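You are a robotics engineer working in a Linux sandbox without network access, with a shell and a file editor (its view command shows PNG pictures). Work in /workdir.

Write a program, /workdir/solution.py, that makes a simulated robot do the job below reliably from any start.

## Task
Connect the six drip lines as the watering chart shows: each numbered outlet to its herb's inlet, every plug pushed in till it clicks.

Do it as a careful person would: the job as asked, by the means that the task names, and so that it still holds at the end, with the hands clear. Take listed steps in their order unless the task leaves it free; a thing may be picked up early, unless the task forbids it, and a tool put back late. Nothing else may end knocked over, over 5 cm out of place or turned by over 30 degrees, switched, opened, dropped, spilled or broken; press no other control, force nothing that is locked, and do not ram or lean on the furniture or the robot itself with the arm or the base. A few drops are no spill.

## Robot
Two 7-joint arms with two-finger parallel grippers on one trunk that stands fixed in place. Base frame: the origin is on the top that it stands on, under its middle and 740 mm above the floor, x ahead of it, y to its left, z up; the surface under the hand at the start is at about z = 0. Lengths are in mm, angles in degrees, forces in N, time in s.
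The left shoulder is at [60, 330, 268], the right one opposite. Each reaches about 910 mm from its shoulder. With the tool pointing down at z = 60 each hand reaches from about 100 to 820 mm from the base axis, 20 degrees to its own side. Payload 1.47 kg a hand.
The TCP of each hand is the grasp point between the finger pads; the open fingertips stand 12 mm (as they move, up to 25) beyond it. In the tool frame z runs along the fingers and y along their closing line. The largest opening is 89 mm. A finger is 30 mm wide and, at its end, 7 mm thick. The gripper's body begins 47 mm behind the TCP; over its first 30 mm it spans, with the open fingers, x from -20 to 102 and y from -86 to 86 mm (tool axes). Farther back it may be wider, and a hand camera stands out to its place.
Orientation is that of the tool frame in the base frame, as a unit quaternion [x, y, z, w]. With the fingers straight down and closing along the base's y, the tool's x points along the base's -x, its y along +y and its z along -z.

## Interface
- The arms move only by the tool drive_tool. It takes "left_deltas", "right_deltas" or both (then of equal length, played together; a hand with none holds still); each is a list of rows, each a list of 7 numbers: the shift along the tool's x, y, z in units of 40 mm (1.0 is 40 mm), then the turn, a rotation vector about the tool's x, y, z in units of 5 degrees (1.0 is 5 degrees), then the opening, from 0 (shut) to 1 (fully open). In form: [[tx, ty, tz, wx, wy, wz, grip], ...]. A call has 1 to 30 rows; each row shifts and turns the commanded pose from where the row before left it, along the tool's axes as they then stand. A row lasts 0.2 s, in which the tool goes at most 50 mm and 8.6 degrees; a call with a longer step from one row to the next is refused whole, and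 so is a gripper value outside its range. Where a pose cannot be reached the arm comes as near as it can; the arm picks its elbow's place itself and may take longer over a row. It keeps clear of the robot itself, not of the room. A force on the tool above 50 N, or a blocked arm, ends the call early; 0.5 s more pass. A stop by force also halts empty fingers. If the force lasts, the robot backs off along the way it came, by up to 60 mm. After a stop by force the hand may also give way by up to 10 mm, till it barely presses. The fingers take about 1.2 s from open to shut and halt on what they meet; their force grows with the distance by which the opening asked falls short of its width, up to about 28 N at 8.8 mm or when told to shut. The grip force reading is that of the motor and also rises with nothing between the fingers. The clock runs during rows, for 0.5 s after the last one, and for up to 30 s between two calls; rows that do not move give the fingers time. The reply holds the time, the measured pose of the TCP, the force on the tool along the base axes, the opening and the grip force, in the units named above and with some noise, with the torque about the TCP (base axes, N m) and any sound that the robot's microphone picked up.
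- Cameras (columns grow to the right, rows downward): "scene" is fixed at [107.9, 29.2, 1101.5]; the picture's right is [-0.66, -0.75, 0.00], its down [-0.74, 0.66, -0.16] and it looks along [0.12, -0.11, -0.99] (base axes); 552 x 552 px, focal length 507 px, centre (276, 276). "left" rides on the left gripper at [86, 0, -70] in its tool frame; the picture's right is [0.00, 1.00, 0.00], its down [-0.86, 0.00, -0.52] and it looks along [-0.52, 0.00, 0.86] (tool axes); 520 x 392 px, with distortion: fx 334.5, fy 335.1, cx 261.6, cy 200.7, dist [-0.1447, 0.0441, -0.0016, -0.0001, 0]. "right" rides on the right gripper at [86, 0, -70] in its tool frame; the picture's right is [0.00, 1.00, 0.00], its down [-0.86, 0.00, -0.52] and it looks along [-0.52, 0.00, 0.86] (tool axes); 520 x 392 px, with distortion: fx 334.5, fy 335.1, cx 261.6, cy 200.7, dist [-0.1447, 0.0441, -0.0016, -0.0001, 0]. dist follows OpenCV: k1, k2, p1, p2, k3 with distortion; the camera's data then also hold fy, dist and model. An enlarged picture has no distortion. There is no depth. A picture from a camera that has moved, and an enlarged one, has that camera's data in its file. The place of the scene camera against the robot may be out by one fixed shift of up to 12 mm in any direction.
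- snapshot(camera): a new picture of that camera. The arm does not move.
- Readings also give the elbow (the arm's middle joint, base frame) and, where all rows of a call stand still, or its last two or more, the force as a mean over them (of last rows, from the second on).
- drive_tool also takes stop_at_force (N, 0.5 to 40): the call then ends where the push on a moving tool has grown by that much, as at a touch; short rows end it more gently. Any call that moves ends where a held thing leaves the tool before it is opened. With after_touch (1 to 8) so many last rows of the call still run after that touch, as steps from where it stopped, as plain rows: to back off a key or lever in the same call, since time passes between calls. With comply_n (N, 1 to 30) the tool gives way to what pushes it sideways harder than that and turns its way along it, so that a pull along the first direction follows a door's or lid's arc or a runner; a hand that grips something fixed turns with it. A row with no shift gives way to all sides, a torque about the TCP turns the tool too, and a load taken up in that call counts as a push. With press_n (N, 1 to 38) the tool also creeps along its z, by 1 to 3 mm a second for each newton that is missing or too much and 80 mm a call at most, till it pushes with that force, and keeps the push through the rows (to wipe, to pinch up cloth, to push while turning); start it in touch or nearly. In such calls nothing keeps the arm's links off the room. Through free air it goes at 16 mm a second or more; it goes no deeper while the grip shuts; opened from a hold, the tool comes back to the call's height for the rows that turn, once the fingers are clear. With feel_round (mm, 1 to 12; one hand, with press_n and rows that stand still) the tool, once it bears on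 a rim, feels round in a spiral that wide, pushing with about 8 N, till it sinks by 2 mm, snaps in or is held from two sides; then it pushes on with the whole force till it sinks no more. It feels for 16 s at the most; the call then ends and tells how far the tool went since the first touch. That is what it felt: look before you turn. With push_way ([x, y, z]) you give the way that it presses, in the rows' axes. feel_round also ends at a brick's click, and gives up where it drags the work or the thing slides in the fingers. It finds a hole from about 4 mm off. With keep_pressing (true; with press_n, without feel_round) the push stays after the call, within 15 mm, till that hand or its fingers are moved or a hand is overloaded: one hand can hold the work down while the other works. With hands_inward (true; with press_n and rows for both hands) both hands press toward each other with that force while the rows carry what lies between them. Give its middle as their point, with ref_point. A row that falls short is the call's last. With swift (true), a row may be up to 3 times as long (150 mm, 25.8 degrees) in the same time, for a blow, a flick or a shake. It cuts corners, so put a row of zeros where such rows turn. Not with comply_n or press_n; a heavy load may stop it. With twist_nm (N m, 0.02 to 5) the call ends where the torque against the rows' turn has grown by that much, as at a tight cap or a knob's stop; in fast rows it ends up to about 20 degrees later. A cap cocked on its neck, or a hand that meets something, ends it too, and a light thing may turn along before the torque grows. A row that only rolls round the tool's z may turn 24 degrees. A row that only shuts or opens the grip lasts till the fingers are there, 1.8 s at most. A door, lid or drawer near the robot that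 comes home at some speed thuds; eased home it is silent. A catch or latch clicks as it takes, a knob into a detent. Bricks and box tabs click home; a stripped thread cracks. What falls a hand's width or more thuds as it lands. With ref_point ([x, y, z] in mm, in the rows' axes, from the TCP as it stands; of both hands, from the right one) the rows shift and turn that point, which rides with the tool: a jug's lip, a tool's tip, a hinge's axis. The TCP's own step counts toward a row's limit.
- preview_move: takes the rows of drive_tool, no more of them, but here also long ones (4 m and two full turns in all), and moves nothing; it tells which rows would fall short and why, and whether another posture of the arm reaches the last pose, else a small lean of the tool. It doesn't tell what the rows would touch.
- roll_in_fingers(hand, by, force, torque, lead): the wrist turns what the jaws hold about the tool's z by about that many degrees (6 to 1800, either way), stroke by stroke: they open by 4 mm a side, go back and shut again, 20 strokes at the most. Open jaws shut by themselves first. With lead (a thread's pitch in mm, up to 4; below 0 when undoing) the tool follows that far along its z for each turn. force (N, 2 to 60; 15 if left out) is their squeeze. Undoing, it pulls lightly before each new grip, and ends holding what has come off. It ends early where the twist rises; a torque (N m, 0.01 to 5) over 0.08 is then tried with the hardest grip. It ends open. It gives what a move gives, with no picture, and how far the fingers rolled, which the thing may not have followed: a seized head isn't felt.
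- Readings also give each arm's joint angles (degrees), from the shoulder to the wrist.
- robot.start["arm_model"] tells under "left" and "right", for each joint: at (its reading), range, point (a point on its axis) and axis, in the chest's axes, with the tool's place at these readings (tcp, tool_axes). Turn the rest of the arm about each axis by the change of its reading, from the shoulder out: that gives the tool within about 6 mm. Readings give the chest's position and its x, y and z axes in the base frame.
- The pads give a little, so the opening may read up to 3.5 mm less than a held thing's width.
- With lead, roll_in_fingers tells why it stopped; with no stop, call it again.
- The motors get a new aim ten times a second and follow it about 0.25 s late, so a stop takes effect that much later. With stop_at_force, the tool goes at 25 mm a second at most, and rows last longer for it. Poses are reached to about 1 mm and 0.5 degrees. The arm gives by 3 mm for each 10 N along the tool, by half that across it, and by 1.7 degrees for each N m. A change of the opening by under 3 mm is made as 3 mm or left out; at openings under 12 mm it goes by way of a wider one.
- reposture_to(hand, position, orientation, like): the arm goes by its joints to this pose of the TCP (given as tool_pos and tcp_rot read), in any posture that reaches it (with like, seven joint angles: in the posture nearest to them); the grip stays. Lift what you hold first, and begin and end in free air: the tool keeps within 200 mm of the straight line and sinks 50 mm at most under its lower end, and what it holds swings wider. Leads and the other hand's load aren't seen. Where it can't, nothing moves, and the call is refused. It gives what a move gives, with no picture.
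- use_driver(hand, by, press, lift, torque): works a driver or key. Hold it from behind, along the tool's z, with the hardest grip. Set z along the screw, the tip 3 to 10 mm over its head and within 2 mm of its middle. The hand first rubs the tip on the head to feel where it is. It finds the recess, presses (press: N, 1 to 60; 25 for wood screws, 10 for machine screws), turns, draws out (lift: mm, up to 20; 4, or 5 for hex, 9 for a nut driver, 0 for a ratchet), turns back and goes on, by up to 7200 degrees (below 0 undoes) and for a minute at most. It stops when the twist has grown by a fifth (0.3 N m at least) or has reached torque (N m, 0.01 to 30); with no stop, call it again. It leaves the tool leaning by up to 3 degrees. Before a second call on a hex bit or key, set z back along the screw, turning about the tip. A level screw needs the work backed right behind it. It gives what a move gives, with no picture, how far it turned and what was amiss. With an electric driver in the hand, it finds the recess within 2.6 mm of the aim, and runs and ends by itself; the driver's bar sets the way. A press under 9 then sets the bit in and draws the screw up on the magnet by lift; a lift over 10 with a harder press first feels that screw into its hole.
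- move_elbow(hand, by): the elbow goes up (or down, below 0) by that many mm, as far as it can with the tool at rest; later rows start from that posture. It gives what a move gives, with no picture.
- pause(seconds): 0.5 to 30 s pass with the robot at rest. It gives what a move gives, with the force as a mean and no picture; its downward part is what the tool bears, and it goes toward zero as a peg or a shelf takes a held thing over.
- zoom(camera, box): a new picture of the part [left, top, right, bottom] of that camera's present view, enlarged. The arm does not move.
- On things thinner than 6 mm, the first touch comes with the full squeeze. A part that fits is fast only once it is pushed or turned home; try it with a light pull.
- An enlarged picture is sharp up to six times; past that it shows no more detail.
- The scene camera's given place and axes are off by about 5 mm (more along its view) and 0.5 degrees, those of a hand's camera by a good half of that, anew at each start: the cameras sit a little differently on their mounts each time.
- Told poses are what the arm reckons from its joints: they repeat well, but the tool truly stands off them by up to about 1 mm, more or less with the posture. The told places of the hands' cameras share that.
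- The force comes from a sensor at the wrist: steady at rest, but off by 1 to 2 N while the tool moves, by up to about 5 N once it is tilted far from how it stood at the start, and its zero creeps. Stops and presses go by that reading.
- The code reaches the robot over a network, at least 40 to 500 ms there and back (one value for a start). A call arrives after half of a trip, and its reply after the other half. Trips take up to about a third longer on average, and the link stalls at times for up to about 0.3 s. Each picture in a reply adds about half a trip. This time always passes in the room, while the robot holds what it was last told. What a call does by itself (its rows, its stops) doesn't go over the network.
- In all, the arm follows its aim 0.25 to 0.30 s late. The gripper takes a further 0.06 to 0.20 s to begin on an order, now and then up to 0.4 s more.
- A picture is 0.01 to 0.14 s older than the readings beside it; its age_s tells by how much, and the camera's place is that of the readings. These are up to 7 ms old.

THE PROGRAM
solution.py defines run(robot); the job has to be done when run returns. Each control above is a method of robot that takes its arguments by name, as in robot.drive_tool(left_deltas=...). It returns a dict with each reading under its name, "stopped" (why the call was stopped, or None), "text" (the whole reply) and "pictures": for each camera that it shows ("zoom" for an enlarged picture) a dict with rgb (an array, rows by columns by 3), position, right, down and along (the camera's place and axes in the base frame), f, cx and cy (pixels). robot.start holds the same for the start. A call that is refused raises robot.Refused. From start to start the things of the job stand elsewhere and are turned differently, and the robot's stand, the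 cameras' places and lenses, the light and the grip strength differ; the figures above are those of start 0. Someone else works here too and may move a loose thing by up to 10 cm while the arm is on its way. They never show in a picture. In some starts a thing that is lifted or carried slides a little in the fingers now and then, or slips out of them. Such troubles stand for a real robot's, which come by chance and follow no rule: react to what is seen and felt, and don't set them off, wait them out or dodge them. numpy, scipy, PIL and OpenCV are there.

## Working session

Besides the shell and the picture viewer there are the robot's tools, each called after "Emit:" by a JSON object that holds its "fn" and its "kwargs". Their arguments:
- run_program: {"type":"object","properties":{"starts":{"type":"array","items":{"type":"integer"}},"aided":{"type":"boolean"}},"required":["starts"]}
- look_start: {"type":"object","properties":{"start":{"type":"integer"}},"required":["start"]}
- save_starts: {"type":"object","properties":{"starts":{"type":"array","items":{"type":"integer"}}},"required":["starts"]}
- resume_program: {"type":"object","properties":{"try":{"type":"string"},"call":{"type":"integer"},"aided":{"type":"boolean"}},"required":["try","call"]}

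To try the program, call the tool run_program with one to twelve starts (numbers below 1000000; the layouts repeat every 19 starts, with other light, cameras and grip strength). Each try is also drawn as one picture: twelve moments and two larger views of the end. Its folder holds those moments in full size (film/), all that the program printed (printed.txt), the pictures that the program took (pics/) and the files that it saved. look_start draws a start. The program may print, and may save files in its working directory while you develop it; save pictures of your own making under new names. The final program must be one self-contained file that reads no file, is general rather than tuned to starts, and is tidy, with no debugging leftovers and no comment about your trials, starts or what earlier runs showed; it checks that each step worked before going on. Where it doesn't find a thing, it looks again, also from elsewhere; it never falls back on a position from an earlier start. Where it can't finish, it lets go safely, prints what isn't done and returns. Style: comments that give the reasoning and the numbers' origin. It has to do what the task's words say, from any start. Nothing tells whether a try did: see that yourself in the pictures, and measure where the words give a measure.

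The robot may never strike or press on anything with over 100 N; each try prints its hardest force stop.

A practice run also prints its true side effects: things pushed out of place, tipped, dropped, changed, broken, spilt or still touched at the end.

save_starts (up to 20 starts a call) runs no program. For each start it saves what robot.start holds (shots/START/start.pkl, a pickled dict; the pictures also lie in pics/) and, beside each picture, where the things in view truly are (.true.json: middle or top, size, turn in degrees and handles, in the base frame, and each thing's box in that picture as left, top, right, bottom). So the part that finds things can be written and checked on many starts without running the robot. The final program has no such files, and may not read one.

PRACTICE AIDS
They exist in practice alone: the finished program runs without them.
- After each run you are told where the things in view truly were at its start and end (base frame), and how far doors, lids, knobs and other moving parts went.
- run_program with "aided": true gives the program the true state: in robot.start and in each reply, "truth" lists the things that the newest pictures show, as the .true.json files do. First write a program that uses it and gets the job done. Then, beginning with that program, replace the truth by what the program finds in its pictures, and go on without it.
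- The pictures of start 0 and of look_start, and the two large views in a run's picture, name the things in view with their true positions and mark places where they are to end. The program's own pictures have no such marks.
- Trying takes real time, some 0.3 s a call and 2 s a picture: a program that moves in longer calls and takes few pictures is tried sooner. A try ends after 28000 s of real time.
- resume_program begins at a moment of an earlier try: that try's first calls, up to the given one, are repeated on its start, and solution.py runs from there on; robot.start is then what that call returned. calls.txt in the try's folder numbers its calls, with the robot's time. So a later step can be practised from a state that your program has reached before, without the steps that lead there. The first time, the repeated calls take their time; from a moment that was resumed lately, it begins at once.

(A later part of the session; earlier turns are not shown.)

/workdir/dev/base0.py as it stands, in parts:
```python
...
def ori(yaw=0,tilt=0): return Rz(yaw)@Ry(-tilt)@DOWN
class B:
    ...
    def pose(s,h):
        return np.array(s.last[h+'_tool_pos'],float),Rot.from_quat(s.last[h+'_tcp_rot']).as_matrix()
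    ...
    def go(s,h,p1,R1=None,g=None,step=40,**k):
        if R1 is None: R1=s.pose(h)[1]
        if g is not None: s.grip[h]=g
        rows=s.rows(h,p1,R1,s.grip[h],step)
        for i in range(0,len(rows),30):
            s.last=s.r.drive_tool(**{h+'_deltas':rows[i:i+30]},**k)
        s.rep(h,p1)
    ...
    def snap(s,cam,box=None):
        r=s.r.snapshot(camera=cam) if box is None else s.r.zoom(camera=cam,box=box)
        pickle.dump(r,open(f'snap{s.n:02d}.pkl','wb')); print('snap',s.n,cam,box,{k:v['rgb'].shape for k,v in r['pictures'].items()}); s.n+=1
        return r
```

Emit:
{"fn": "run_program", "kwargs": {"starts": [1], "aided": true}}

```text
start 1: the program ran to its end; ended at 29 s after 24 calls; force stops 0; side effects: none; picture: runs/003_start1/film.png
truly, at the start (base frame, mm): red drip line middle [224.0, -111.0, 5.0]; red plug middle [213.0, 195.0, 9.0], turned -105.0 degrees; red plug middle [236.0, -418.0, 9.0], turned -56.0 degrees; blue drip line middle [224.0, -26.0, 6.0]; blue plug middle [237.0, 281.0, 9.0], turned -126.0 degrees; blue plug middle [217.0, -332.0, 9.0], turned -143.0 degrees; yellow drip line middle [267.0, -101.0, 5.0]; yellow plug middle [265.0, 206.0, 9.0], turned -41.0 degrees; yellow plug middle [270.0, -408.0, 9.0], turned -125.0 degrees; green drip line middle [303.0, -13.0, 5.0]; green plug middle [307.0, 293.0, 9.0], turned -55.0 degrees; green plug middle [255.0, -313.0, 9.0], turned -112.0 degrees; orange drip line middle [324.0, -109.0, 5.0]; orange plug middle [328.0, 198.0, 9.0], turned -42.0 degrees; orange plug middle [317.0, -416.0, 9.0], turned -97.0 degrees; white drip line middle [370.0, -26.0, 5.0]
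truly, at the end (base frame, mm): red drip line middle [224.0, -111.0, 5.0]; red plug middle [213.0, 195.0, 9.0], turned -105.0 degrees; red plug middle [236.0, -418.0, 9.0], turned -56.0 degrees; blue drip line middle [224.0, -26.0, 6.0]; blue plug middle [237.0, 281.0, 9.0], turned -126.0 degrees; blue plug middle [217.0, -332.0, 9.0], turned -143.0 degrees; yellow drip line middle [267.0, -101.0, 5.0]; yellow plug middle [265.0, 206.0, 9.0], turned -41.0 degrees; yellow plug middle [270.0, -408.0, 9.0], turned -125.0 degrees; green drip line middle [303.0, -13.0, 5.0]; green plug middle [307.0, 293.0, 9.0], turned -55.0 degrees; green plug middle [255.0, -313.0, 9.0], turned -112.0 degrees; orange drip line middle [324.0, -109.0, 5.0]; orange plug middle [328.0, 198.0, 9.0], turned -42.0 degrees; orange plug middle [317.0, -416.0, 9.0], turned -97.0 degrees; white drip line middle [370.0, -26.0, 5.0]
0, 150.2, -24.3, 53.7, -26.7] None t 29.2 []
snap 12 right None {'right': (392, 520, 3)}
[{'name': 'red drip line', 'centre': [224.0, -111.0, 5.0], 'corners': [[214.0, 173.0, 9.0], [214.0, 173.0, 9.0], [235.0, -396.0, 9.0], [235.0, -396.0, 9.0]], 'top_z': 9.0}, {'name': 'red plug', 'centre': [213.0, 195.0, 9.0], 'size': [14.0, 16.0, 48.0], 'yaw': -105.0, 'tilt': 90, 'foot_top_z': [2.0, 16.0]}, {'name': 'red plug', 'centre': [236.0, -418.0, 9.0], 'size': [14.0, 16.0, 48.0], 'yaw': -56.0, 'tilt': 90, 'foot_top_z': [2.0, 16.0]}, {'name': 'blue drip line', 'centre': [224.0, -26.0, 6.0], 'corners': [[236.0, 259.0, 9.0], [215.0, -310.0, 9.0], [215.0, -310.0, 9.0], [236.0, 259.0, 9.0]], 'top_z': 10.0}, {'name': 'blue plug', 'centre': [237.0, 281.0, 9.0], 'size': [14.0, 16.0, 48.0], 'yaw': -126.0, 'tilt': 90, 'foot_top_z': [2.0, 16.0]}, {'name': 'blue plug', 'centre': [217.0, -332.0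, 9.0], 'size': [14.0, 16.0, 48.0], 'yaw': -143.0, 'tilt': 90, 'foot_top_z': [2.0, 16.0]}, {'name': 'yellow drip line', 'centre': [267.0, -101.0, 5.0], 'corners': [[265.0, 184.0, 9.0], [265.0, 184.0, 9.0], [270.0, -386.0, 9.0], [270.0, -386.0, 9.0]], 'top_z': 9.0}, {'name': 'yellow plug', 'centre': [265.0, 206.0, 9.0], 'size': [14.0, 16.0, 48.0], 'yaw': -41.0, 'tilt': 90, 'foot_top_z': [2.0, 16.0]}, {'name': 'yellow plug', 'centre': [270.0, -408.0, 9.0], 'size': [14.0, 16.0, 48.0], 'yaw': -125.0, 'tilt': 90, 'foot_top_z': [2.0, 16.0]}, {'name': 'green drip line', 'centre': [303.0, -13.0, 5.0], 'corners': [[308.0, 271.0, 9.0], [263.0, -292.0, 9.0], [263.0, -292.0, 9.0], [308.0, 271.0, 9.0]], 'top_z': 10.0}, {'name': 'green plug', 'centre': [307.0, 293.0, 9.0], 'size': [14.0, 16.0, 48.0], 'yaw': -55.0, 'tilt': 90, 'foot_top_z': [2.0, 16.0]}, {'name': 'green plug', 'centre': [255.0, -313.0, 9.0], 'size': [14.0, 16.0, 48.0], 'yaw': -112.0, 'tilt': 89, 'foot_top_z': [2.0, 16.0]}, {'name': 'orange drip line', 'centre': [324.0, -109.0, 5.0], 'corners': [[327.0, 176.0, 9.0], [327.0, 176.0, 9.0], [319.0, -394.0, 9.0], [319.0, -394.0, 9.0]], 'top_z': 9.0}, {'name': 'orange plug', 'centre': [328.0, 198.0, 9.0], 'size': [14.0, 16.0, 48.0], 'yaw': -42.0, 'tilt': 90, 'foot_top_z': [2.0, 16.0]}, {'name': 'orange plug', 'centre': [317.0, -416.0, 9.0], 'size': [14.0, 16.0, 48.0], 'yaw': -97.0, 'tilt': 90, 'foot_top_z': [2.0, 16.0]}, {'name': 'white drip line', 'centre': [370.0, -26.0, 5.0], 'corners': [[372.0, 259.0, 9.0], [372.0, 259.0, 9.0], [369.0, -311.0, 9.0], [369.0, -311.0, 9.0]], 'top_z': 9.0}]
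```

```bash
cd /workdir; ls runs/003_start1 runs/003_start1/pics; cut -c1-330 runs/003_start1/printed.txt | head -90
```

```text
runs/003_start1:
calls.txt
film
film.png
pics
printed.txt
snap00.pkl
snap01.pkl
snap02.pkl
snap03.pkl
snap04.pkl
snap05.pkl
snap06.pkl
snap07.pkl
snap08.pkl
snap09.pkl
snap10.pkl
snap11.pkl
snap12.pkl
solution.py

runs/003_start1/pics:
000_left.json
000_left.png
000_right.json
000_right.png
000_scene.json
000_scene.png
005_left.json
005_left.png
007_left.json
007_left.png
008_zoom.json
008_zoom.png
009_scene.json
009_scene.png
011_left.json
011_left.png
012_zoom.json
012_zoom.png
015_left.json
015_left.png
016_zoom.json
016_zoom.png
018_left.json
018_left.png
019_zoom.json
019_zoom.png
022_left.json
022_left.png
026_right.json
026_right.png
028_right.json
028_right.png
right to [250, -560, 300] -> [250.0, -560.2, 300.5] [0.0, 1.0, 0.002, 0.002] F [0.2, -0.2, 0.0] 88.8 [48.8, -84.9, -42.9, 129.7, -51.5, 120.1, -168.5] None t 2.8 []
time: 2.8
left_tool_pos: [432.1, 165.1, 253.8]
left_tcp_rot: [0.0, 1.0, 0.0, 0.0]
left_ft_force: [0.3, 0.1, -0.2]
left_wrist_torque: [-0.02, 0.05, 0.02]
left_opening: 88.8
left_grip_force: 0.0
left_joint angles: [39.0, -13.3, -14.0, 126.2, -3.5, 66.8, -153.2]
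left_elbow: [54.0, 351.1, 565.1]
right_tool_pos: [250.0, -560.2, 300.5]
right_tcp_rot: [0.0, 1.0, 0.002, 0.002]
right_ft_force: [0.2, -0.2, 0.0]
right_wrist_torque: [0.03, 0.04, 0.0]
right_opening: 88.8
right_grip_force: 0.1
right_joint angles: [48.8, -84.9, -42.9, 129.7, -51.5, 120.1, -168.5]
right_elbow: [-103.1, -570.1, 333.0]
right joints allow a turn about the tool's z of: [360.0, -30.0]
chest position: [0.1, 0.1, 268.2]
chest axes: [[1.0, -0.0001, 0.0], [0.0001, 1.0, 0.0], [0.0, 0.0, 1.0]]
dict_keys(['stopped', 'text', 'time', 'left_tool_pos', 'left_tcp_rot', 'left_ft_force', 'left_wrist_torque', 'left_opening', 'left_grip_force', 'left_joint angles', 'left_elbow', 'right_tool_pos', 'right_tcp_rot', 'right_ft_force', 'right_wrist_torque', 'right_opening', 'right_grip_force', 'right_joint angles', 'right_elbow', "r
left to [300, 165, 250] -> [300.2, 166.1, 249.6] [0.0, 1.0, 0.001, 0.002] F [0.3, 0.2, 0.3] 88.8 [41.1, -37.3, -5.4, 145.9, -3.6, 71.2, -142.1] None t 4.3 []
left to [330, -60, 250] -> [331.1, -60.1, 250.6] [-0.001, 0.977, -0.001, 0.214] F [0.0, 0.3, 0.1] 88.8 [42.0, -8.2, 20.8, 126.6, -24.3, 51.9, -103.3] None t 7.0 []
snap 0 left None {'left': (392, 520, 3)}
taken dict_keys(['stopped', 'text', 'taken', 'truth', 'pictures'])
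left to [390, -60, 130] -> [388.7, -61.7, 130.8] [0.003, 0.976, 0.0, 0.217] F [0.0, 0.2, 0.0] 88.8 [38.1, 8.8, 17.5, 128.4, -42.0, 35.6, -92.1] None t 9.4 []
snap 1 left None {'left': (392, 520, 3)}
snap 2 left [130, 100, 390, 296] {'zoom': (392, 520, 3)}
1.93 times; it has an f, cx and cy of its own {'position': array([281.6, -60.7, 156.8]), 'right': array([5.1e-03, 1.0e+00, 4.0e-04]), 'down': array([ 0.5576, -0.0032,  0.8301]), 'along': array([ 0.83  , -0.004 , -0.5576]), 'f': 645.9, 'cx': 263.2, 'cy': 200.8, 'age_s': 0.016}
snap 3 scene None {'scene': (552, 552, 3)}
left to [370, 220, 150] -> [369.0, 220.9, 149.9] [-0.001, 0.976, -0.001, 0.218] F [0.0, 0.1, 0.0] 88.8 [28.6, -37.4, -9.2, 170.9, -33.4, 25.8, -132.1] None t 12.1 []
snap 4 left None {'left': (392, 520, 3)}
snap 5 left [180, 100, 340, 220] {'zoom': (392, 520, 3)}
left to [237, 281, 70] -> [236.5, 280.5, 70.7] [0.708, -0.706, -0.003, 0.002] F [0.0, -0.1, 0.1] 88.8 [44.2, -60.9, -46.3, 181.0, -46.4, 60.5, -44.9] None t 15.7 []
snap 6 left None {'left': (392, 520, 3)}
snap 7 left [180, 140, 340, 260] {'zoom': (392, 520, 3)}
left to [237, 281, 70] -> [237.2, 280.9, 69.7] [-0.001, 1.0, -0.002, 0.0] F [-0.1, 0.1, 0.2] 88.8 [53.8, -71.7, -59.6, 179.6, -59.3, 71.7, -126.5] None t 19.1 []
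snap 8 left None {'left': (392, 520, 3)}
snap 9 left [180, 140, 340, 260] {'zoom': (392, 520, 3)}
left to [237, 281, 70] -> [237.4, 281.0, 69.8] [0.0, 1.0, 0.001, 0.002] F [0.0, 0.0, 0.2] 18.1 [54.3, -72.1, -59.7, 179.6, -59.8, 72.2, -126.0] None t 20.8 []
snap 10 left None {'left': (392, 520, 3)}
left to [300, 100, 150] -> [299.7, 100.4, 149.2] [0.0, 1.0, 0.0, -0.003] F [-0.1, -0.1, 0.2] 18.1 [105.4, -39.4, -59.0, 148.8, -38.4, 60.7, -105.4] None t 23.6 []
right to [300, -150, 260] -> [277.7, -337.8, 279.5] [-0.373, 0.887, 0.193, 0.192] F [0.2, -0.2, 0.4] 88.8 [68.6, -115.6, -39.7, 151.9, -41.6, 105.5, -175.5] None t 26.0 []
snap 11 right None {'right': (392, 520, 3)}
left to [300, 100, 150] -> [300.1, 100.5, 150.6] [0.708, -0.706, -0.001, -0.001] F [0.2, 0.1, 0.1] 18.1 [88.5, -28.4, -44.0, 150.2, -24.3, 53.7, -26.7] None t 29.2 []
snap 12 right None {'right': (392, 520, 3)}
[{'name': 'red drip line', 'centre': [224.0, -111.0, 5.0], 'corners': [[214.0, 173.0, 9.0], [214.0, 173.0, 9.0], [235.0, -396.0, 9.0], [235.0, -396.0, 9.0]], 'top_z': 9.0}, {'name': 'red plug', 'centre': [213.0, 195.0, 9.0], 'size': [14.0, 16.0, 48.0], 'yaw': -105.0, 'tilt': 90, 'foot_top_z': [2.0, 16.0]}, {'name': 'red plug', '
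```

```bash
cd /workdir; cat > dev/mont.py <<'EOF'
import sys,cv2,numpy as np
# usage: mont.py out cols [r] files...
out=sys.argv[1]; cols=int(sys.argv[2]); fs=sys.argv[3:]
rot=False
if fs[0]=='r': rot=True; fs=fs[1:]
ims=[]
for f in fs:
    im=cv2.imread(f)
    if rot: im=im[::-1,::-1].copy()
    if ims and im.shape!=ims[0].shape: im=cv2.resize(im,ims[0].shape[1::-1])
    cv2.putText(im,f.split('/')[-1],(3,12),0,0.45,(0,255,255),1)
    ims.append(im)
while len(ims)%cols: ims.append(ims[0]*0)
cv2.imwrite(out,np.vstack([np.hstack(ims[i:i+cols]) for i in range(0,len(ims),cols)]))
EOF
cd runs/003_start1/pics; python /workdir/dev/mont.py /workdir/pics/a.png 3 r 005_left.png 007_left.png 008_zoom.png 011_left.png 012_zoom.png 015_left.png 016_zoom.png 019_zoom.png 022_left.png
```

```text
(no output)
```

View /workdir/pics/a.png

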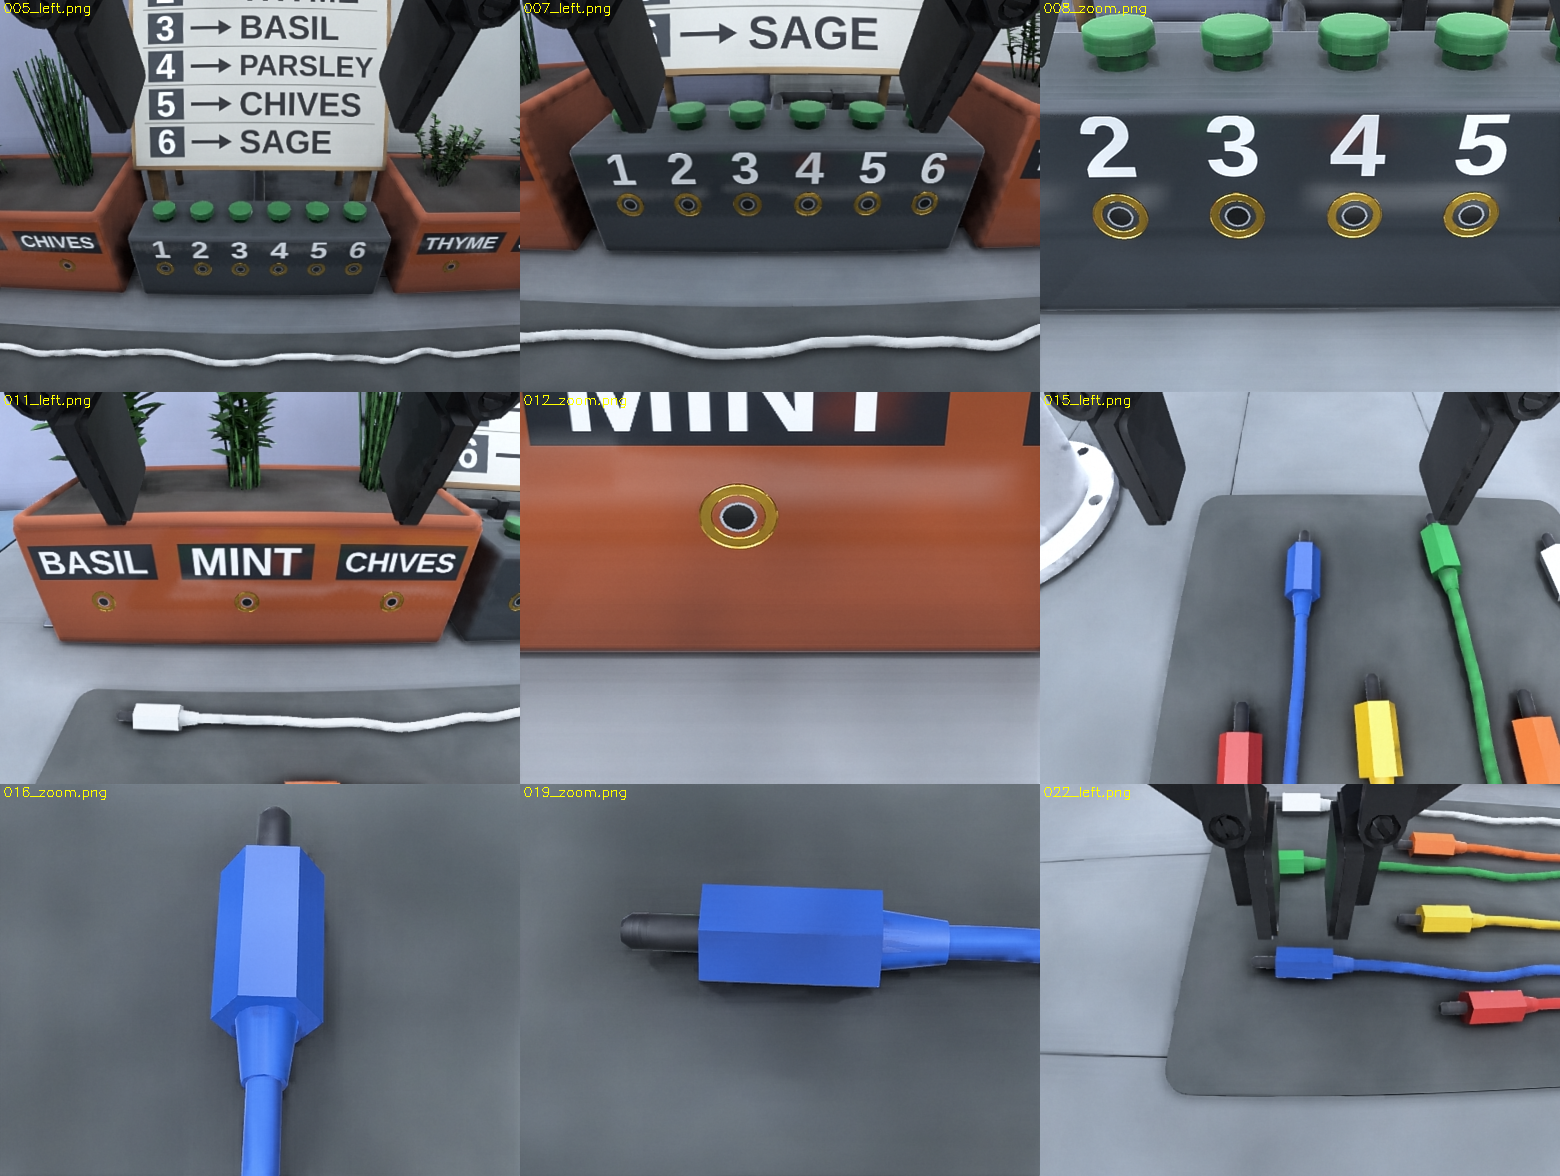

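View /workdir/runs/003_start1/film.png

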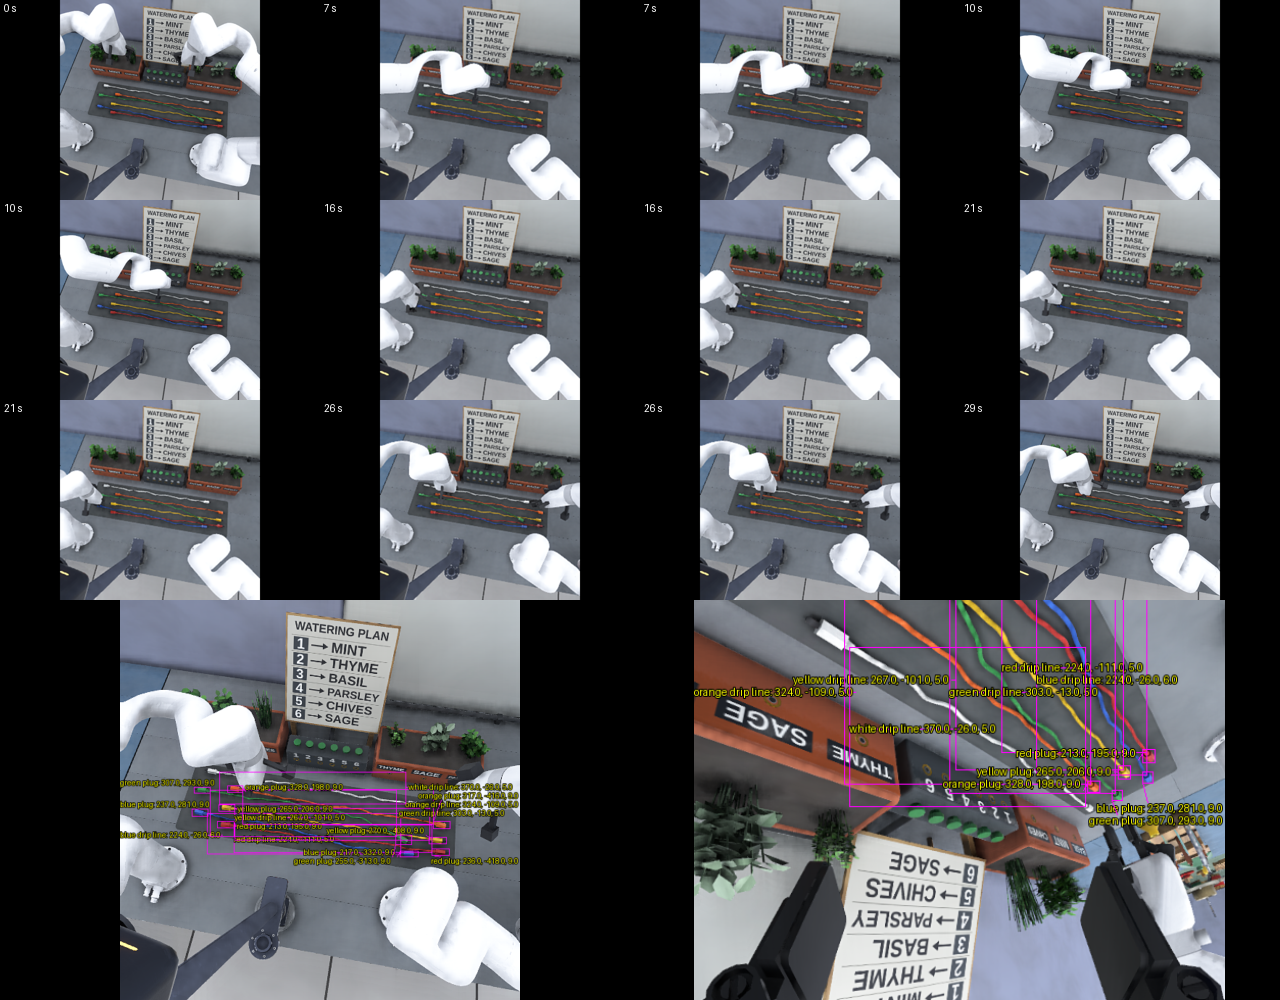

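```bash
cd /workdir; cat > dev/u.py <<'EOF'
import numpy as np, cv2, json, pickle
np.set_printoptions(precision=2,suppress=True,linewidth=170)
def load(p):
    d=json.load(open(p.replace('.png','.json')))
    d={k:(np.array(v,float) if isinstance(v,list) else v) for k,v in d.items()}
    d['rgb']=cv2.imread(p)[:,:,::-1].copy(); return d
def K(d): return np.array([[d['f'],0,d['cx']],[0,d.get('fy',d['f']),d['cy']],[0,0,1.]])
def Rc(d): return np.array([d['right'],d['down'],d['along']]).T
def ray(d,uv):
    uv=np.array(uv,float).reshape(-1,1,2)
    n=cv2.undistortPointsIter(uv,K(d),np.array(d.get('dist',np.zeros(5))),None,None,(3,50,1e-9)).reshape(-1,2)
    r=np.c_[n,np.ones(len(n))]@Rc(d).T
    return r/np.linalg.norm(r,axis=1)[:,None]
def hit(d,uv,ax,val):
    r=ray(d,uv); return d['position']+r*((val-d['position'][ax])/r[:,ax])[:,None]
def proj(d,P):
    c=(np.array(P,float).reshape(-1,3)-d['position'])@Rc(d)
    return cv2.projectPoints(c,np.zeros(3),np.zeros(3),K(d),np.array(d.get('dist',np.zeros(5))))[0].reshape(-1,2)
def tri(ds,uvs):
    A=0;b=0
    for d,uv in zip(ds,uvs):
        r=ray(d,uv)[0]; M=np.eye(3)-np.outer(r,r); A=A+M; b=b+M@d['position']
    return np.linalg.solve(A,b)
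EOF
cd dev; python -c "
from u import *
P='../runs/003_start1/pics/'
a=load(P+'005_left.png');b=load(P+'007_left.png');c=load(P+'011_left.png');z=load(P+'012_zoom.png');p=load(P+'019_zoom.png')
def f(x,y): return (519-x%520,391-y%392)
for ua,ub in [((165,269),(630,205)),((241,269),(747,204)),((353,269),(925,202))]:
    print(tri([a,b],[f(*ua),f(*ub)]))
X=tri([a,b],[f(241,269),f(747,204)])[0]
print('chives',tri([a,c],[f(67,266),f(392,602)]))
print('manifold',hit(b,[f(608,250),f(952,249),f(572,153),f(983,150),f(747,153),f(747,184)],0,X))
print('knob',tri([a,b],[f(240,207),f(747,107)]))
print('planter',hit(c,[f(104,602),f(247,602),f(392,602),f(247,645),f(247,527),f(247,516),f(15,520),f(482,520),f(178,544),f(314,544),f(184,581)],0,X))
print('chart bottom right',tri([a,b],[f(330,143),f(878,33)]),tri([a,b],[f(190,143),f(681,35)]))
print('ring',hit(z,[f(699,516),f(778,516),f(711,516),f(766,516),f(719,517),f(757,517),f(722,517),f(754,517)],0,X))
print('plug',hit(p,[f(620,931),f(699,932),f(881,938),f(950,942),f(660,913),f(660,951),f(884,911),f(882,969),f(949,921),f(948,964),f(990,927),f(990,961)],2,9))
"
cd ../runs/003_start1/pics; python /workdir/dev/mont.py /workdir/pics/a.png 3 009_scene.png 026_right.png 028_right.png
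```

```text
[437.97  26.42  41.6 ]
[438.66 -44.55  42.03]
[ 438.3  -150.16   42.64]
chives [441.26 127.96  38.87]
manifold [[ 438.66   52.04    3.82]
 [ 438.66 -179.55    3.4 ]
 [ 438.66   51.89   76.77]
 [ 438.66 -175.38   77.94]
 [ 438.66  -45.56   75.13]
 [ 438.66  -44.6    55.7 ]]
knob [474.23 -43.74  87.7 ]
planter [[438.66 325.88  41.11]
 [438.66 227.82  41.8 ]
 [438.66 129.7   41.78]
 [438.66 228.47   2.45]
 [438.66 227.01  95.68]
 [438.66 226.92 102.46]
 [438.66 368.28 102.79]
 [438.66  86.15 103.03]
 [438.66 268.39  84.84]
 [438.66 187.39  84.93]
 [438.66 267.86  58.38]]
chart bottom right [ 541.36 -136.49  121.83] [544.08  10.77 119.92]
ring [[438.66 236.46  42.49]
 [438.66 220.07  42.53]
 [438.66 233.97  42.49]
 [438.66 222.56  42.52]
 [438.66 232.32  42.24]
 [438.66 224.43  42.26]
 [438.66 231.7   42.24]
 [438.66 225.05  42.25]]
plug [[237.6  303.09   9.  ]
 [237.5  291.62   9.  ]
 [236.61 265.23   9.  ]
 [235.98 255.28   9.  ]
 [240.8  297.47   9.  ]
 [234.2  297.09   9.  ]
 [241.36 264.56   9.  ]
 [231.35 265.34   9.  ]
 [239.64 255.13   9.  ]
 [232.24 255.87   9.  ]
 [238.62 249.23   9.  ]
 [232.78 249.82   9.  ]]
```

```bash
cd /workdir/dev; cat > kin.py <<'EOF'
from u import *
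from base0 import *
class Arm:
    def __init__(s,m,chest):
        s.q0=np.array(m['at']); s.lo,s.hi=np.array(m['range']).T
        s.pt=np.array(m['point'])+chest; s.ax=np.array(m['axis']); s.ax/=np.linalg.norm(s.ax,axis=1)[:,None]
        s.tcp=np.array(m['tcp'])+chest; s.R=np.array(m['tool_axes']).T
    def fk(s,q):
        R=np.eye(3); t=np.zeros(3); P=[];A=[]
        Rs=Rot.from_rotvec(s.ax*np.radians(q-s.q0)[:,None]).as_matrix()
        for i in range(7):
            P.append(R@s.pt[i]+t); A.append(R@s.ax[i])
            t=t+R@(s.pt[i]-Rs[i]@s.pt[i]); R=R@Rs[i]
        return R@s.tcp+t,R@s.R,np.array(P),np.array(A)
    def ik(s,p,R,q,fix=None,lim=False):
        q=np.array(q,float)
        for it in range(100):
            pp,RR,P,A=s.fk(q)
            e=np.r_[(p-pp)/200,Rot.from_matrix(R@RR.T).as_rotvec()]
            if np.linalg.norm(e)<1e-4: return q
            J=np.r_[np.cross(A,pp-P).T/200,A.T]
            if fix is not None: J[:,fix]=0
            d=J.T@np.linalg.solve(J@J.T+1e-4*np.eye(6),e)
            q+=np.degrees(d*min(1,0.2/np.abs(d).max()))
        return None
if __name__=='__main__':
    d=pickle.load(open('../shots/1/start.pkl','rb'))
    a=Arm(d['arm_model']['left'],np.array(d['chest position']))
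    print(a.fk(np.zeros(7)))
    print(Arm(d['arm_model']['right'],np.array(d['chest position'])).fk(np.zeros(7)))
    for p,yaw,tilt in [([205,312,27],90,10),([205,312,27],90,0),([220,399,27],90,10),([265,305,27],90,10),([420,548,60],0,10)]:
        print(p,yaw,tilt)
        al=-np.degrees(np.arctan2(p[1]-330,p[0]-60))
        q00=a.ik(np.array(p),ori(yaw,tilt),[al,-13,0,150,0,50,yaw+al-180],2)
        for sg in (-1,1):
            q=q00.copy()
            for q3 in range(0,91,5):
                q[2]=sg*q3; q=a.ik(np.array(p),ori(yaw,tilt),q,2)
                if q is None: break
                if q3%20==0: print('   ',q.round(),a.fk(q)[2][3].round())
EOF
python kin.py; python -c "
import pickle
for i in range(19):
    d=pickle.load(open(f'../shots/{i}/start.pkl','rb')); print(i,d['left_joint angles'],d['right_joint angles'])"
```

```text
(array([ -40.97,  330.04, 1150.44]), array([[-1.,  0.,  0.],
       [-0., -1.,  0.],
       [ 0.,  0.,  1.]]), array([[  60.1 ,  330.1 ,  268.2 ],
       [  60.1 ,  330.1 ,  268.2 ],
       [  60.06,  330.14,  561.22],
       [ 112.61,  330.06,  561.22],
       [  35.1 ,  330.1 ,  903.68],
       [  35.1 ,  330.1 ,  903.68],
       [ -40.94,  330.06, 1000.64]]), array([[ 0.,  0., -1.],
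       [-0.,  1.,  0.],
       [ 0.,  0., -1.],
       [-0.,  1., -0.],
       [ 0., -0., -1.],
       [-0.,  1., -0.],
       [-0., -0., -1.]]))
(array([ -41.  , -329.94, 1150.56]), array([[-1.,  0., -0.],
       [-0., -1., -0.],
       [-0., -0.,  1.]]), array([[  60.1 , -329.9 ,  268.2 ],
       [  60.1 , -329.9 ,  268.2 ],
       [  60.07, -329.93,  561.23],
       [ 112.53, -329.89,  561.23],
       [  34.98, -329.85,  903.78],
       [  34.98, -329.85,  903.78],
       [ -41.02, -329.91, 1000.76]]), array([[ 0.,  0.,  1.],
       [-0.,  1.,  0.],
       [-0.,  0.,  1.],
       [-0.,  1.,  0.],
       [-0., -0.,  1.],
       [-0.,  1.,  0.],
       [-0., -0.,  1.]]))
[205, 312, 27] 90 10
    [ 18. -50.   0. 192. -14.  43. -61.] [-123.  389.  496.]
    [ 24. -50. -20. 191. -36.  46. -51.] [-109.  426.  494.]
    [ 34. -53. -40. 189. -54.  53. -42.] [-94. 476. 477.]
    [ 46. -63. -60. 187. -70.  68. -34.] [-79. 541. 426.]
    [ 56. -87. -80. 186. -85.  95. -28.] [-59. 602. 294.]
    [ 18. -50.   0. 192. -14.  43. -61.] [-123.  389.  496.]
    [ 13. -51.  20. 192.  10.  42. -72.] [-136.  358.  491.]
    [  8. -53.  40. 191.  32.  45. -82.] [-151.  324.  478.]
    [ -0. -58.  60. 189.  53.  53. -93.] [-174.  283.  446.]
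    [  -9.  -74.   80.  187.   72.   70. -103.] [-208.  237.  358.]
[205, 312, 27] 90 0
    [  7. -60.   0. 195.  -0.  45. -83.] [-166.  358.  460.]
    [  9. -60. -20. 194. -24.  46. -74.] [-162.  385.  459.]
    [ 15. -60. -40. 193. -46.  51. -65.] [-158.  422.  449.]
    [ 23. -66. -60. 191. -65.  61. -56.] [-159.  473.  410.]
    [ 31. -83. -80. 189. -81.  81. -50.] [-162.  523.  313.]
    [  7. -60.   0. 195.  -0.  45. -83.] [-166.  358.  460.]
    [  5. -60.  20. 194.  24.  46. -92.] [-169.  331.  459.]
    [  -0.  -60.   40.  193.   46.   51. -101.] [-174.  294.  448.]
    [  -9.  -66.   60.  191.   65.   61. -110.] [-188.  245.  410.]
    [ -17.  -83.   80.  189.   81.   82. -116.] [-203.  197.  312.]
[220, 399, 27] 90 10
    [-17. -42.   0. 191. -19.  30. -90.] [-92. 284. 520.]
    [-10. -42. -20. 189. -42.  34. -79.] [-99. 321. 519.]
    [  2. -45. -40. 187. -60.  42. -69.] [-116.  370.  505.]
    [ 15. -55. -60. 186. -75.  57. -62.] [-145.  434.  458.]
    [ 26. -81. -80. 185. -89.  85. -58.] [-175.  503.  325.]
    [-17. -42.   0. 191. -19.  30. -90.] [-92. 284. 520.]
    [ -21.  -43.   20.  191.    7.   30. -103.] [-87. 254. 516.]
    [ -27.  -44.   40.  190.   33.   32. -115.] [-82. 221. 506.]
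    [ -35.  -49.   60.  188.   55.   39. -126.] [-80. 175. 480.]
    [ -44.  -65.   80.  185.   75.   57. -137.] [-92. 110. 398.]
[265, 305, 27] 90 10
    [ 12. -23.   0. 179. -21.  28. -59.] [ -6. 344. 558.]
    [ 26. -24. -20. 178. -37.  31. -49.] [  4. 378. 556.]
    [ 42. -27. -40. 177. -50.  36. -41.] [ 12. 419. 548.]
    [ 59. -36. -60. 175. -63.  47. -32.] [ 22. 481. 522.]
    [ 75. -68. -80. 173. -81.  79. -22.] [ 39. 602. 387.]
    [ 12. -23.   0. 179. -21.  28. -59.] [ -6. 344. 558.]
    [ -1. -24.  20. 180.  -3.  26. -70.] [-16. 311. 555.]
    [-13. -27.  40. 179.  17.  27. -83.] [-28. 275. 547.]
    [-25. -33.  60. 178.  39.  32. -97.] [-46. 231. 528.]
    [ -37.  -52.   80.  175.   64.   48. -113.] [-88. 154. 457.]
[420, 548, 60] 0 10
    [ -32.    5.    0.  146.   15.   21. -225.] [126. 371. 556.]
    [ -11.    5.  -20.  146.   19.   22. -228.] [131. 363. 555.]
    [   9.    7.  -40.  146.   25.   23. -233.] [138. 351. 555.]
    [  30.   11.  -60.  145.   35.   25. -240.] [153. 329. 551.]
    [  49.   33.  -80.  141.   64.   42. -259.] [208. 237. 509.]
    [ -32.    5.    0.  146.   15.   21. -225.] [126. 371. 556.]
    [ -52.    5.   20.  146.   10.   21. -222.] [120. 379. 556.]
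    [ -73.    6.   40.  146.    4.   20. -217.] [113. 389. 555.]
    [ -95.   10.   60.  146.   -8.   21. -208.] [ 99. 411. 552.]
    [-118.   38.   80.  142.  -58.   37. -173.] [ 19. 521. 493.]
0 [13.8, 13.7, 25.6, 88.7, -6.2, 78.8, -140.0] [-79.8, -13.3, -1.7, 129.6, -0.4, 63.7, 98.8]
1 [39.1, -13.3, -14.0, 126.2, -3.5, 66.8, -153.2] [80.8, -29.6, -49.5, 125.7, -22.8, 75.7, -138.8]
2 [60.0, -39.9, -45.5, 126.8, -27.3, 84.2, -155.0] [36.1, -9.6, 3.8, 114.2, 0.7, 75.3, -140.3]
3 [30.1, 13.0, 13.5, 94.9, -3.1, 72.4, -135.7] [-80.3, -15.3, -1.7, 117.5, -0.3, 77.7, 97.9]
4 [81.1, -41.1, -49.2, 129.3, -30.2, 81.7, -135.1] [4.5, 6.8, 22.3, 107.9, -2.7, 65.8, -152.3]
5 [32.6, -7.3, 8.7, 107.0, 0.9, 80.2, -139.0] [-79.0, -15.4, -2.8, 117.5, -0.7, 77.8, 98.4]
6 [79.1, -57.9, -40.9, 127.3, -34.4, 100.8, -133.0] [28.9, 1.6, 4.8, 114.6, -0.1, 63.8, -146.2]
7 [78.5, -55.2, -43.2, 129.7, -34.4, 95.5, -133.4] [28.5, 3.3, 7.0, 109.3, -0.4, 67.5, -144.3]
8 [38.6, -13.9, -14.3, 128.7, -3.7, 64.7, -153.7] [80.4, -30.7, -48.9, 125.7, -23.3, 76.9, -138.6]
9 [28.5, -2.9, 2.8, 113.4, 0.2, 69.5, -148.8] [85.4, -46.5, -53.0, 121.1, -35.4, 91.0, -137.6]
10 [27.8, -2.1, 3.3, 118.1, 0.1, 64.0, -149.0] [-70.0, -15.3, -2.9, 118.3, -0.8, 76.9, 107.5]
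11 [-56.0, -6.3, 40.4, 107.1, 4.2, 77.7, 163.3] [29.2, 6.9, 9.6, 101.7, -1.2, 71.5, -140.9]
12 [61.6, -30.8, -24.8, 127.5, -12.5, 81.1, -138.1] [83.3, -19.1, -50.7, 119.3, -15.3, 73.6, -141.3]
13 [92.0, -46.1, -78.4, 114.7, -45.6, 80.9, -152.2] [15.9, 15.5, 23.3, 97.7, -6.5, 68.2, -139.2]
14 [60.7, -20.3, -21.5, 118.2, -7.4, 80.9, -138.4] [81.1, -29.0, -52.2, 130.7, -24.1, 69.8, -138.5]
15 [-53.7, -14.5, 42.0, 118.7, 10.1, 72.4, 164.3] [40.8, -12.4, -2.1, 118.3, -0.6, 74.1, -141.1]
16 [44.4, -17.6, -7.8, 120.6, -2.4, 76.9, -142.4] [80.0, -31.6, -51.2, 131.3, -25.5, 71.6, -138.1]
17 [60.8, -21.3, -21.8, 117.9, -7.8, 82.0, -138.6] [80.8, -29.7, -49.9, 126.8, -23.2, 74.7, -138.7]
18 [14.0, 11.4, 23.6, 87.5, -4.6, 82.0, -142.2] [-81.3, -14.3, -0.8, 126.9, -0.2, 67.4, 98.0]
```

```bash
cd /workdir; cat > dev/ex2.py <<'EOF'
def run(robot):
    b=B(robot)
    def show(): print('   ',[l for l in b.last['text'].split('\n') if not l.startswith(('right_','chest','left_joint','left_elb','left_tcp'))])
    b.go('right',[330,-330,280],ori(-40))
    b.go('left',[330,100,250],ori(0,40))
    b.snap('left')
    b.go('left',[330,100,250],ori(0,40),g=0.3)
    b.snap('left'); b.snap('left',[160,220,360,370])
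    b.go('left',[328,194,80],ori(90,8))
    b.snap('left',[160,150,360,300])
    b.go('left',[328,194,36],ori(90,8))
    b.go('left',[328,194,20],ori(90,8),step=1,stop_at_force=3); show()
    b.snap('left',[160,180,360,330])
    p,R=b.pose('left')
    b.go('left',p+[0,0,2],ori(90,8)); show()
    b.last=robot.drive_tool(left_deltas=[[0,0,0,0,0,0,0]]); b.grip['left']=0; show()
    b.snap('left',[160,180,360,330])
    b.go('left',[328,194,90],ori(90,8)); show()
    b.snap('left',[160,180,360,330])
    b.go('left',[370,129,80],ori(0,8)); show()
    b.snap('left',[160,180,360,330])
    b.go('left',[400,129,60],ori(0,8)); show()
    r=b.snap('left',[160,180,360,330]); print([t for t in r['truth'] if t['name']=='orange plug'])
    b.go('right',[330,-200,200],ori(-40))
    b.go('right',[330,-130,130],ori(-90,-15))
    b.snap('scene')
    b.snap('scene',[130,130,270,270])
EOF
cat dev/base0.py dev/ex2.py > solution.py
```

```text
(no output)
```

Emit:
{"fn": "run_program", "kwargs": {"starts": [1], "aided": true}}

```text
start 1: the program ran to its end; ended at 24 s after 24 calls; force stops 1, the hardest at 50 N; side effects: none; picture: runs/004_start1/film.png
truly, at the start (base frame, mm): red drip line middle [224.0, -111.0, 5.0]; red plug middle [213.0, 195.0, 9.0], turned -105.0 degrees; red plug middle [236.0, -418.0, 9.0], turned -56.0 degrees; blue drip line middle [224.0, -26.0, 6.0]; blue plug middle [237.0, 281.0, 9.0], turned -126.0 degrees; blue plug middle [217.0, -332.0, 9.0], turned -143.0 degrees; yellow drip line middle [267.0, -101.0, 5.0]; yellow plug middle [265.0, 206.0, 9.0], turned -41.0 degrees; yellow plug middle [270.0, -408.0, 9.0], turned -125.0 degrees; green drip line middle [303.0, -13.0, 5.0]; green plug middle [307.0, 293.0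, 9.0], turned -55.0 degrees; green plug middle [255.0, -313.0, 9.0], turned -112.0 degrees; orange drip line middle [324.0, -109.0, 5.0]; orange plug middle [328.0, 198.0, 9.0], turned -42.0 degrees; orange plug middle [317.0, -416.0, 9.0], turned -97.0 degrees; white drip line middle [370.0, -26.0, 5.0]
truly, at the end (base frame, mm): red drip line middle [224.0, -111.0, 5.0]; red plug middle [213.0, 195.0, 9.0], turned -105.0 degrees; red plug middle [236.0, -418.0, 9.0], turned -56.0 degrees; blue drip line middle [224.0, -26.0, 6.0]; blue plug middle [237.0, 281.0, 9.0], turned -126.0 degrees; blue plug middle [217.0, -332.0, 9.0], turned -143.0 degrees; yellow drip line middle [267.0, -101.0, 5.0]; yellow plug middle [265.0, 206.0, 9.0], turned -24.0 degrees; yellow plug middle [270.0, -408.0, 9.0], turned -90.0 degrees; green drip line middle [303.0, -13.0, 5.0]; green plug middle [307.0, 293.0, 9.0], turned -68.0 degrees; green plug middle [255.0, -313.0, 9.0], turned -110.0 degrees; orange drip line middle [324.0, -109.0, 5.0]; orange plug middle [330.0, 198.0, 9.0], turned -23.0 degrees; orange plug middle [318.0, -416.0, 9.0], turned -102.0 degrees; white drip line middle [370.0, -26.0, 5.0]
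 the measured one']
snap 5 left [160, 180, 360, 330] {'zoom': (392, 520, 3)}
left to [328, 194, 90] -> [327.7, 194.0, 89.4] [-0.704, 0.707, 0.049, 0.048] F [0.2, 0.2, 0.0] 0.0 [15.1, -16.4, 16.3, 158.2, -3.4, 41.6, -57.0] stopped in row 2 (left hand): the held thing left the tool; the commanded pose is now the measured one t 15.5 []
    ['time: 15.5', 'left_tool_pos: [327.7, 194.0, 89.4]', 'left_ft_force: [0.2, 0.2, 0.0]', 'left_wrist_torque: [-0.03, 0.02, 0.01]', 'left_opening: 0.0', 'left_grip_force: 20.5', "left joints allow a turn about the tool's z of: [130.0, -280.0]", 'stops so far: 1, the hardest at 50 N', 'stopped in row 2 (left hand): the held thing left the tool; the commanded pose is now the measured one']
snap 6 left [160, 180, 360, 330] {'zoom': (392, 520, 3)}
left to [370, 129, 80] -> [369.7, 128.7, 79.6] [0.002, 0.997, 0.003, 0.071] F [0.1, 0.0, -0.1] 0.0 [27.1, -6.7, 7.4, 154.5, -9.3, 25.7, -137.7] None t 18.7 []
    ['time: 18.7', 'left_tool_pos: [369.7, 128.7, 79.6]', 'left_ft_force: [0.1, 0.0, -0.1]', 'left_wrist_torque: [0.0, 0.03, 0.0]', 'left_opening: 0.0', 'left_grip_force: 21.3', "left joints allow a turn about the tool's z of: [40.0, -360.0]", 'stops so far: 1, the hardest at 50 N']
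snap 7 left [160, 180, 360, 330] {'zoom': (392, 520, 3)}
left to [400, 129, 60] -> [400.6, 129.6, 60.4] [-0.003, 0.998, -0.002, 0.067] F [-0.2, 0.2, 0.0] 0.0 [25.2, 1.2, 5.8, 150.0, -10.3, 22.3, -139.3] None t 19.7 []
    ['time: 19.7', 'left_tool_pos: [400.6, 129.6, 60.4]', 'left_ft_force: [-0.2, 0.2, 0.0]', 'left_wrist_torque: [-0.05, -0.02, 0.0]', 'left_opening: 0.0', 'left_grip_force: 21.1', "left joints allow a turn about the tool's z of: [30.0, -310.0]", 'stops so far: 1, the hardest at 50 N']
snap 8 left [160, 180, 360, 330] {'zoom': (392, 520, 3)}
[{'name': 'orange plug', 'centre': [330.0, 198.0, 9.0], 'size': [14.0, 16.0, 48.0], 'yaw': -23.0, 'tilt': 90, 'foot_top_z': [2.0, 16.0]}, {'name': 'orange plug', 'centre': [318.0, -416.0, 9.0], 'size': [14.0, 16.0, 48.0], 'yaw': -102.0, 'tilt': 90, 'foot_top_z': [2.0, 16.0]}]
right to [330, -200, 200] -> [330.1, -200.0, 199.8] [0.342, 0.94, -0.002, 0.0] F [0.1, -0.1, 0.0] 88.8 [61.5, -38.3, -32.1, 150.2, -21.3, 65.4, -95.4] None t 21.4 []
right to [330, -130, 130] -> [330.0, -129.8, 129.8] [0.7, 0.701, 0.095, -0.094] F [0.3, 0.0, 0.0] 88.8 [61.6, -26.5, -33.4, 159.8, -1.8, 35.0, -58.6] None t 23.4 []
snap 9 scene None {'scene': (552, 552, 3)}
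snap 10 scene [130, 130, 270, 270] {'zoom': (552, 552, 3)}
```

```bash
cd /workdir; d=$(ls -d runs/* | tail -1); echo $d; cut -c1-330 $d/printed.txt | grep -v ^snap; cat $d/calls.txt | cut -c1-60 | tail -12; cd $d/pics; python /workdir/dev/mont.py /workdir/pics/a.png 3 r $(ls *.png | grep -v ^000)
```

```text
runs/004_start1
right to [330, -330, 280] -> [329.2, -330.0, 280.2] [0.341, 0.94, 0.0, 0.0] F [0.0, 0.3, 0.0] 88.8 [51.5, -54.7, -34.6, 142.0, -27.6, 87.6, -109.1] None t 1.6 []
left to [330, 100, 250] -> [330.2, 100.2, 250.4] [-0.002, 0.938, 0.0, 0.345] F [0.1, 0.1, -0.4] 88.8 [35.3, -44.0, 18.6, 160.6, -29.3, 39.1, -108.6] None t 3.3 []
left to [330, 100, 250] -> [330.3, 100.0, 250.1] [0.003, 0.941, 0.001, 0.338] F [0.0, 0.4, 0.0] 26.6 [35.9, -43.6, 17.7, 160.2, -28.8, 39.5, -109.9] None t 4.9 []
left to [328, 194, 80] -> [327.4, 193.6, 79.3] [0.707, -0.704, -0.049, -0.049] F [0.1, 0.3, 0.4] 26.6 [14.7, -14.5, 16.8, 158.6, -4.2, 39.4, -55.5] None t 8.2 []
left to [328, 194, 36] -> [328.2, 194.2, 36.2] [-0.704, 0.707, 0.049, 0.049] F [-0.1, 0.1, -0.1] 26.6 [12.3, -5.2, 17.9, 159.9, -10.6, 29.5, -50.8] None t 9.4 []
left to [328, 194, 20] -> [328.4, 193.9, 33.4] [-0.704, 0.707, 0.048, 0.048] F [-0.2, 0.3, 0.9] 27.4 [12.1, -4.6, 17.8, 159.9, -11.2, 28.8, -50.3] stopped in row 5 (left hand): the force on the tool changed by as much as was asked; the commanded pose now lies on the row's line, as far along as the tool got t 11.2 []
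    ['time: 11.2', 'left_tool_pos: [328.4, 193.9, 33.4]', 'left_ft_force: [-0.2, 0.3, 0.9]', 'left_wrist_torque: [-0.03, 0.01, 0.0]', 'left_opening: 27.4', 'left_grip_force: 0.2', "left joints allow a turn about the tool's z of: [120.0, -230.0]", "stopped in row 5 (left hand): the force on the tool changed by as much as was aske
left to [328.4 193.9  35.4] -> [328.3, 194.1, 35.6] [0.707, -0.703, -0.052, -0.05] F [-0.1, 0.1, -0.1] 26.6 [12.2, -4.8, 18.1, 159.5, -11.4, 29.9, -49.5] None t 12.2 []
    ['time: 12.2', 'left_tool_pos: [328.3, 194.1, 35.6]', 'left_ft_force: [-0.1, 0.1, -0.1]', 'left_wrist_torque: [-0.01, -0.01, 0.0]', 'left_opening: 26.6', 'left_grip_force: 0.0', "left joints allow a turn about the tool's z of: [120.0, -230.0]"]
    ['time: 13.8', 'left_tool_pos: [328.8, 192.7, 39.3]', 'left_ft_force: [-1.6, 0.6, 4.5]', 'left_mean force: [-0.62, 0.05, 2.17]', 'left_wrist_torque: [-0.04, 0.01, -0.02]', 'left_opening: 9.2', 'left_grip_force: 25.2', "left joints allow a turn about the tool's z of: [120.0, -230.0]", 'stops so far: 1, the hardest at 50 N', '
left to [328, 194, 90] -> [327.7, 194.0, 89.4] [-0.704, 0.707, 0.049, 0.048] F [0.2, 0.2, 0.0] 0.0 [15.1, -16.4, 16.3, 158.2, -3.4, 41.6, -57.0] stopped in row 2 (left hand): the held thing left the tool; the commanded pose is now the measured one t 15.5 []
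    ['time: 15.5', 'left_tool_pos: [327.7, 194.0, 89.4]', 'left_ft_force: [0.2, 0.2, 0.0]', 'left_wrist_torque: [-0.03, 0.02, 0.01]', 'left_opening: 0.0', 'left_grip_force: 20.5', "left joints allow a turn about the tool's z of: [130.0, -280.0]", 'stops so far: 1, the hardest at 50 N', 'stopped in row 2 (left hand): the held thi
left to [370, 129, 80] -> [369.7, 128.7, 79.6] [0.002, 0.997, 0.003, 0.071] F [0.1, 0.0, -0.1] 0.0 [27.1, -6.7, 7.4, 154.5, -9.3, 25.7, -137.7] None t 18.7 []
    ['time: 18.7', 'left_tool_pos: [369.7, 128.7, 79.6]', 'left_ft_force: [0.1, 0.0, -0.1]', 'left_wrist_torque: [0.0, 0.03, 0.0]', 'left_opening: 0.0', 'left_grip_force: 21.3', "left joints allow a turn about the tool's z of: [40.0, -360.0]", 'stops so far: 1, the hardest at 50 N']
left to [400, 129, 60] -> [400.6, 129.6, 60.4] [-0.003, 0.998, -0.002, 0.067] F [-0.2, 0.2, 0.0] 0.0 [25.2, 1.2, 5.8, 150.0, -10.3, 22.3, -139.3] None t 19.7 []
    ['time: 19.7', 'left_tool_pos: [400.6, 129.6, 60.4]', 'left_ft_force: [-0.2, 0.2, 0.0]', 'left_wrist_torque: [-0.05, -0.02, 0.0]', 'left_opening: 0.0', 'left_grip_force: 21.1', "left joints allow a turn about the tool's z of: [30.0, -310.0]", 'stops so far: 1, the hardest at 50 N']
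[{'name': 'orange plug', 'centre': [330.0, 198.0, 9.0], 'size': [14.0, 16.0, 48.0], 'yaw': -23.0, 'tilt': 90, 'foot_top_z': [2.0, 16.0]}, {'name': 'orange plug', 'centre': [318.0, -416.0, 9.0], 'size': [14.0, 16.0, 48.0], 'yaw': -102.0, 'tilt': 90, 'foot_top_z': [2.0, 16.0]}]
right to [330, -200, 200] -> [330.1, -200.0, 199.8] [0.342, 0.94, -0.002, 0.0] F [0.1, -0.1, 0.0] 88.8 [61.5, -38.3, -32.1, 150.2, -21.3, 65.4, -95.4] None t 21.4 []
right to [330, -130, 130] -> [330.0, -129.8, 129.8] [0.7, 0.701, 0.095, -0.094] F [0.3, 0.0, 0.0] 88.8 [61.6, -26.5, -33.4, 159.8, -1.8, 35.0, -58.6] None t 23.4 []
13 13.8 s drive_tool
14 13.9 s zoom
15 15.5 s drive_tool
16 15.6 s zoom
17 18.7 s drive_tool
18 18.8 s zoom
19 19.7 s drive_tool
20 19.8 s zoom
21 21.4 s drive_tool
22 23.4 s drive_tool
23 23.5 s snapshot
24 23.7 s zoom
```

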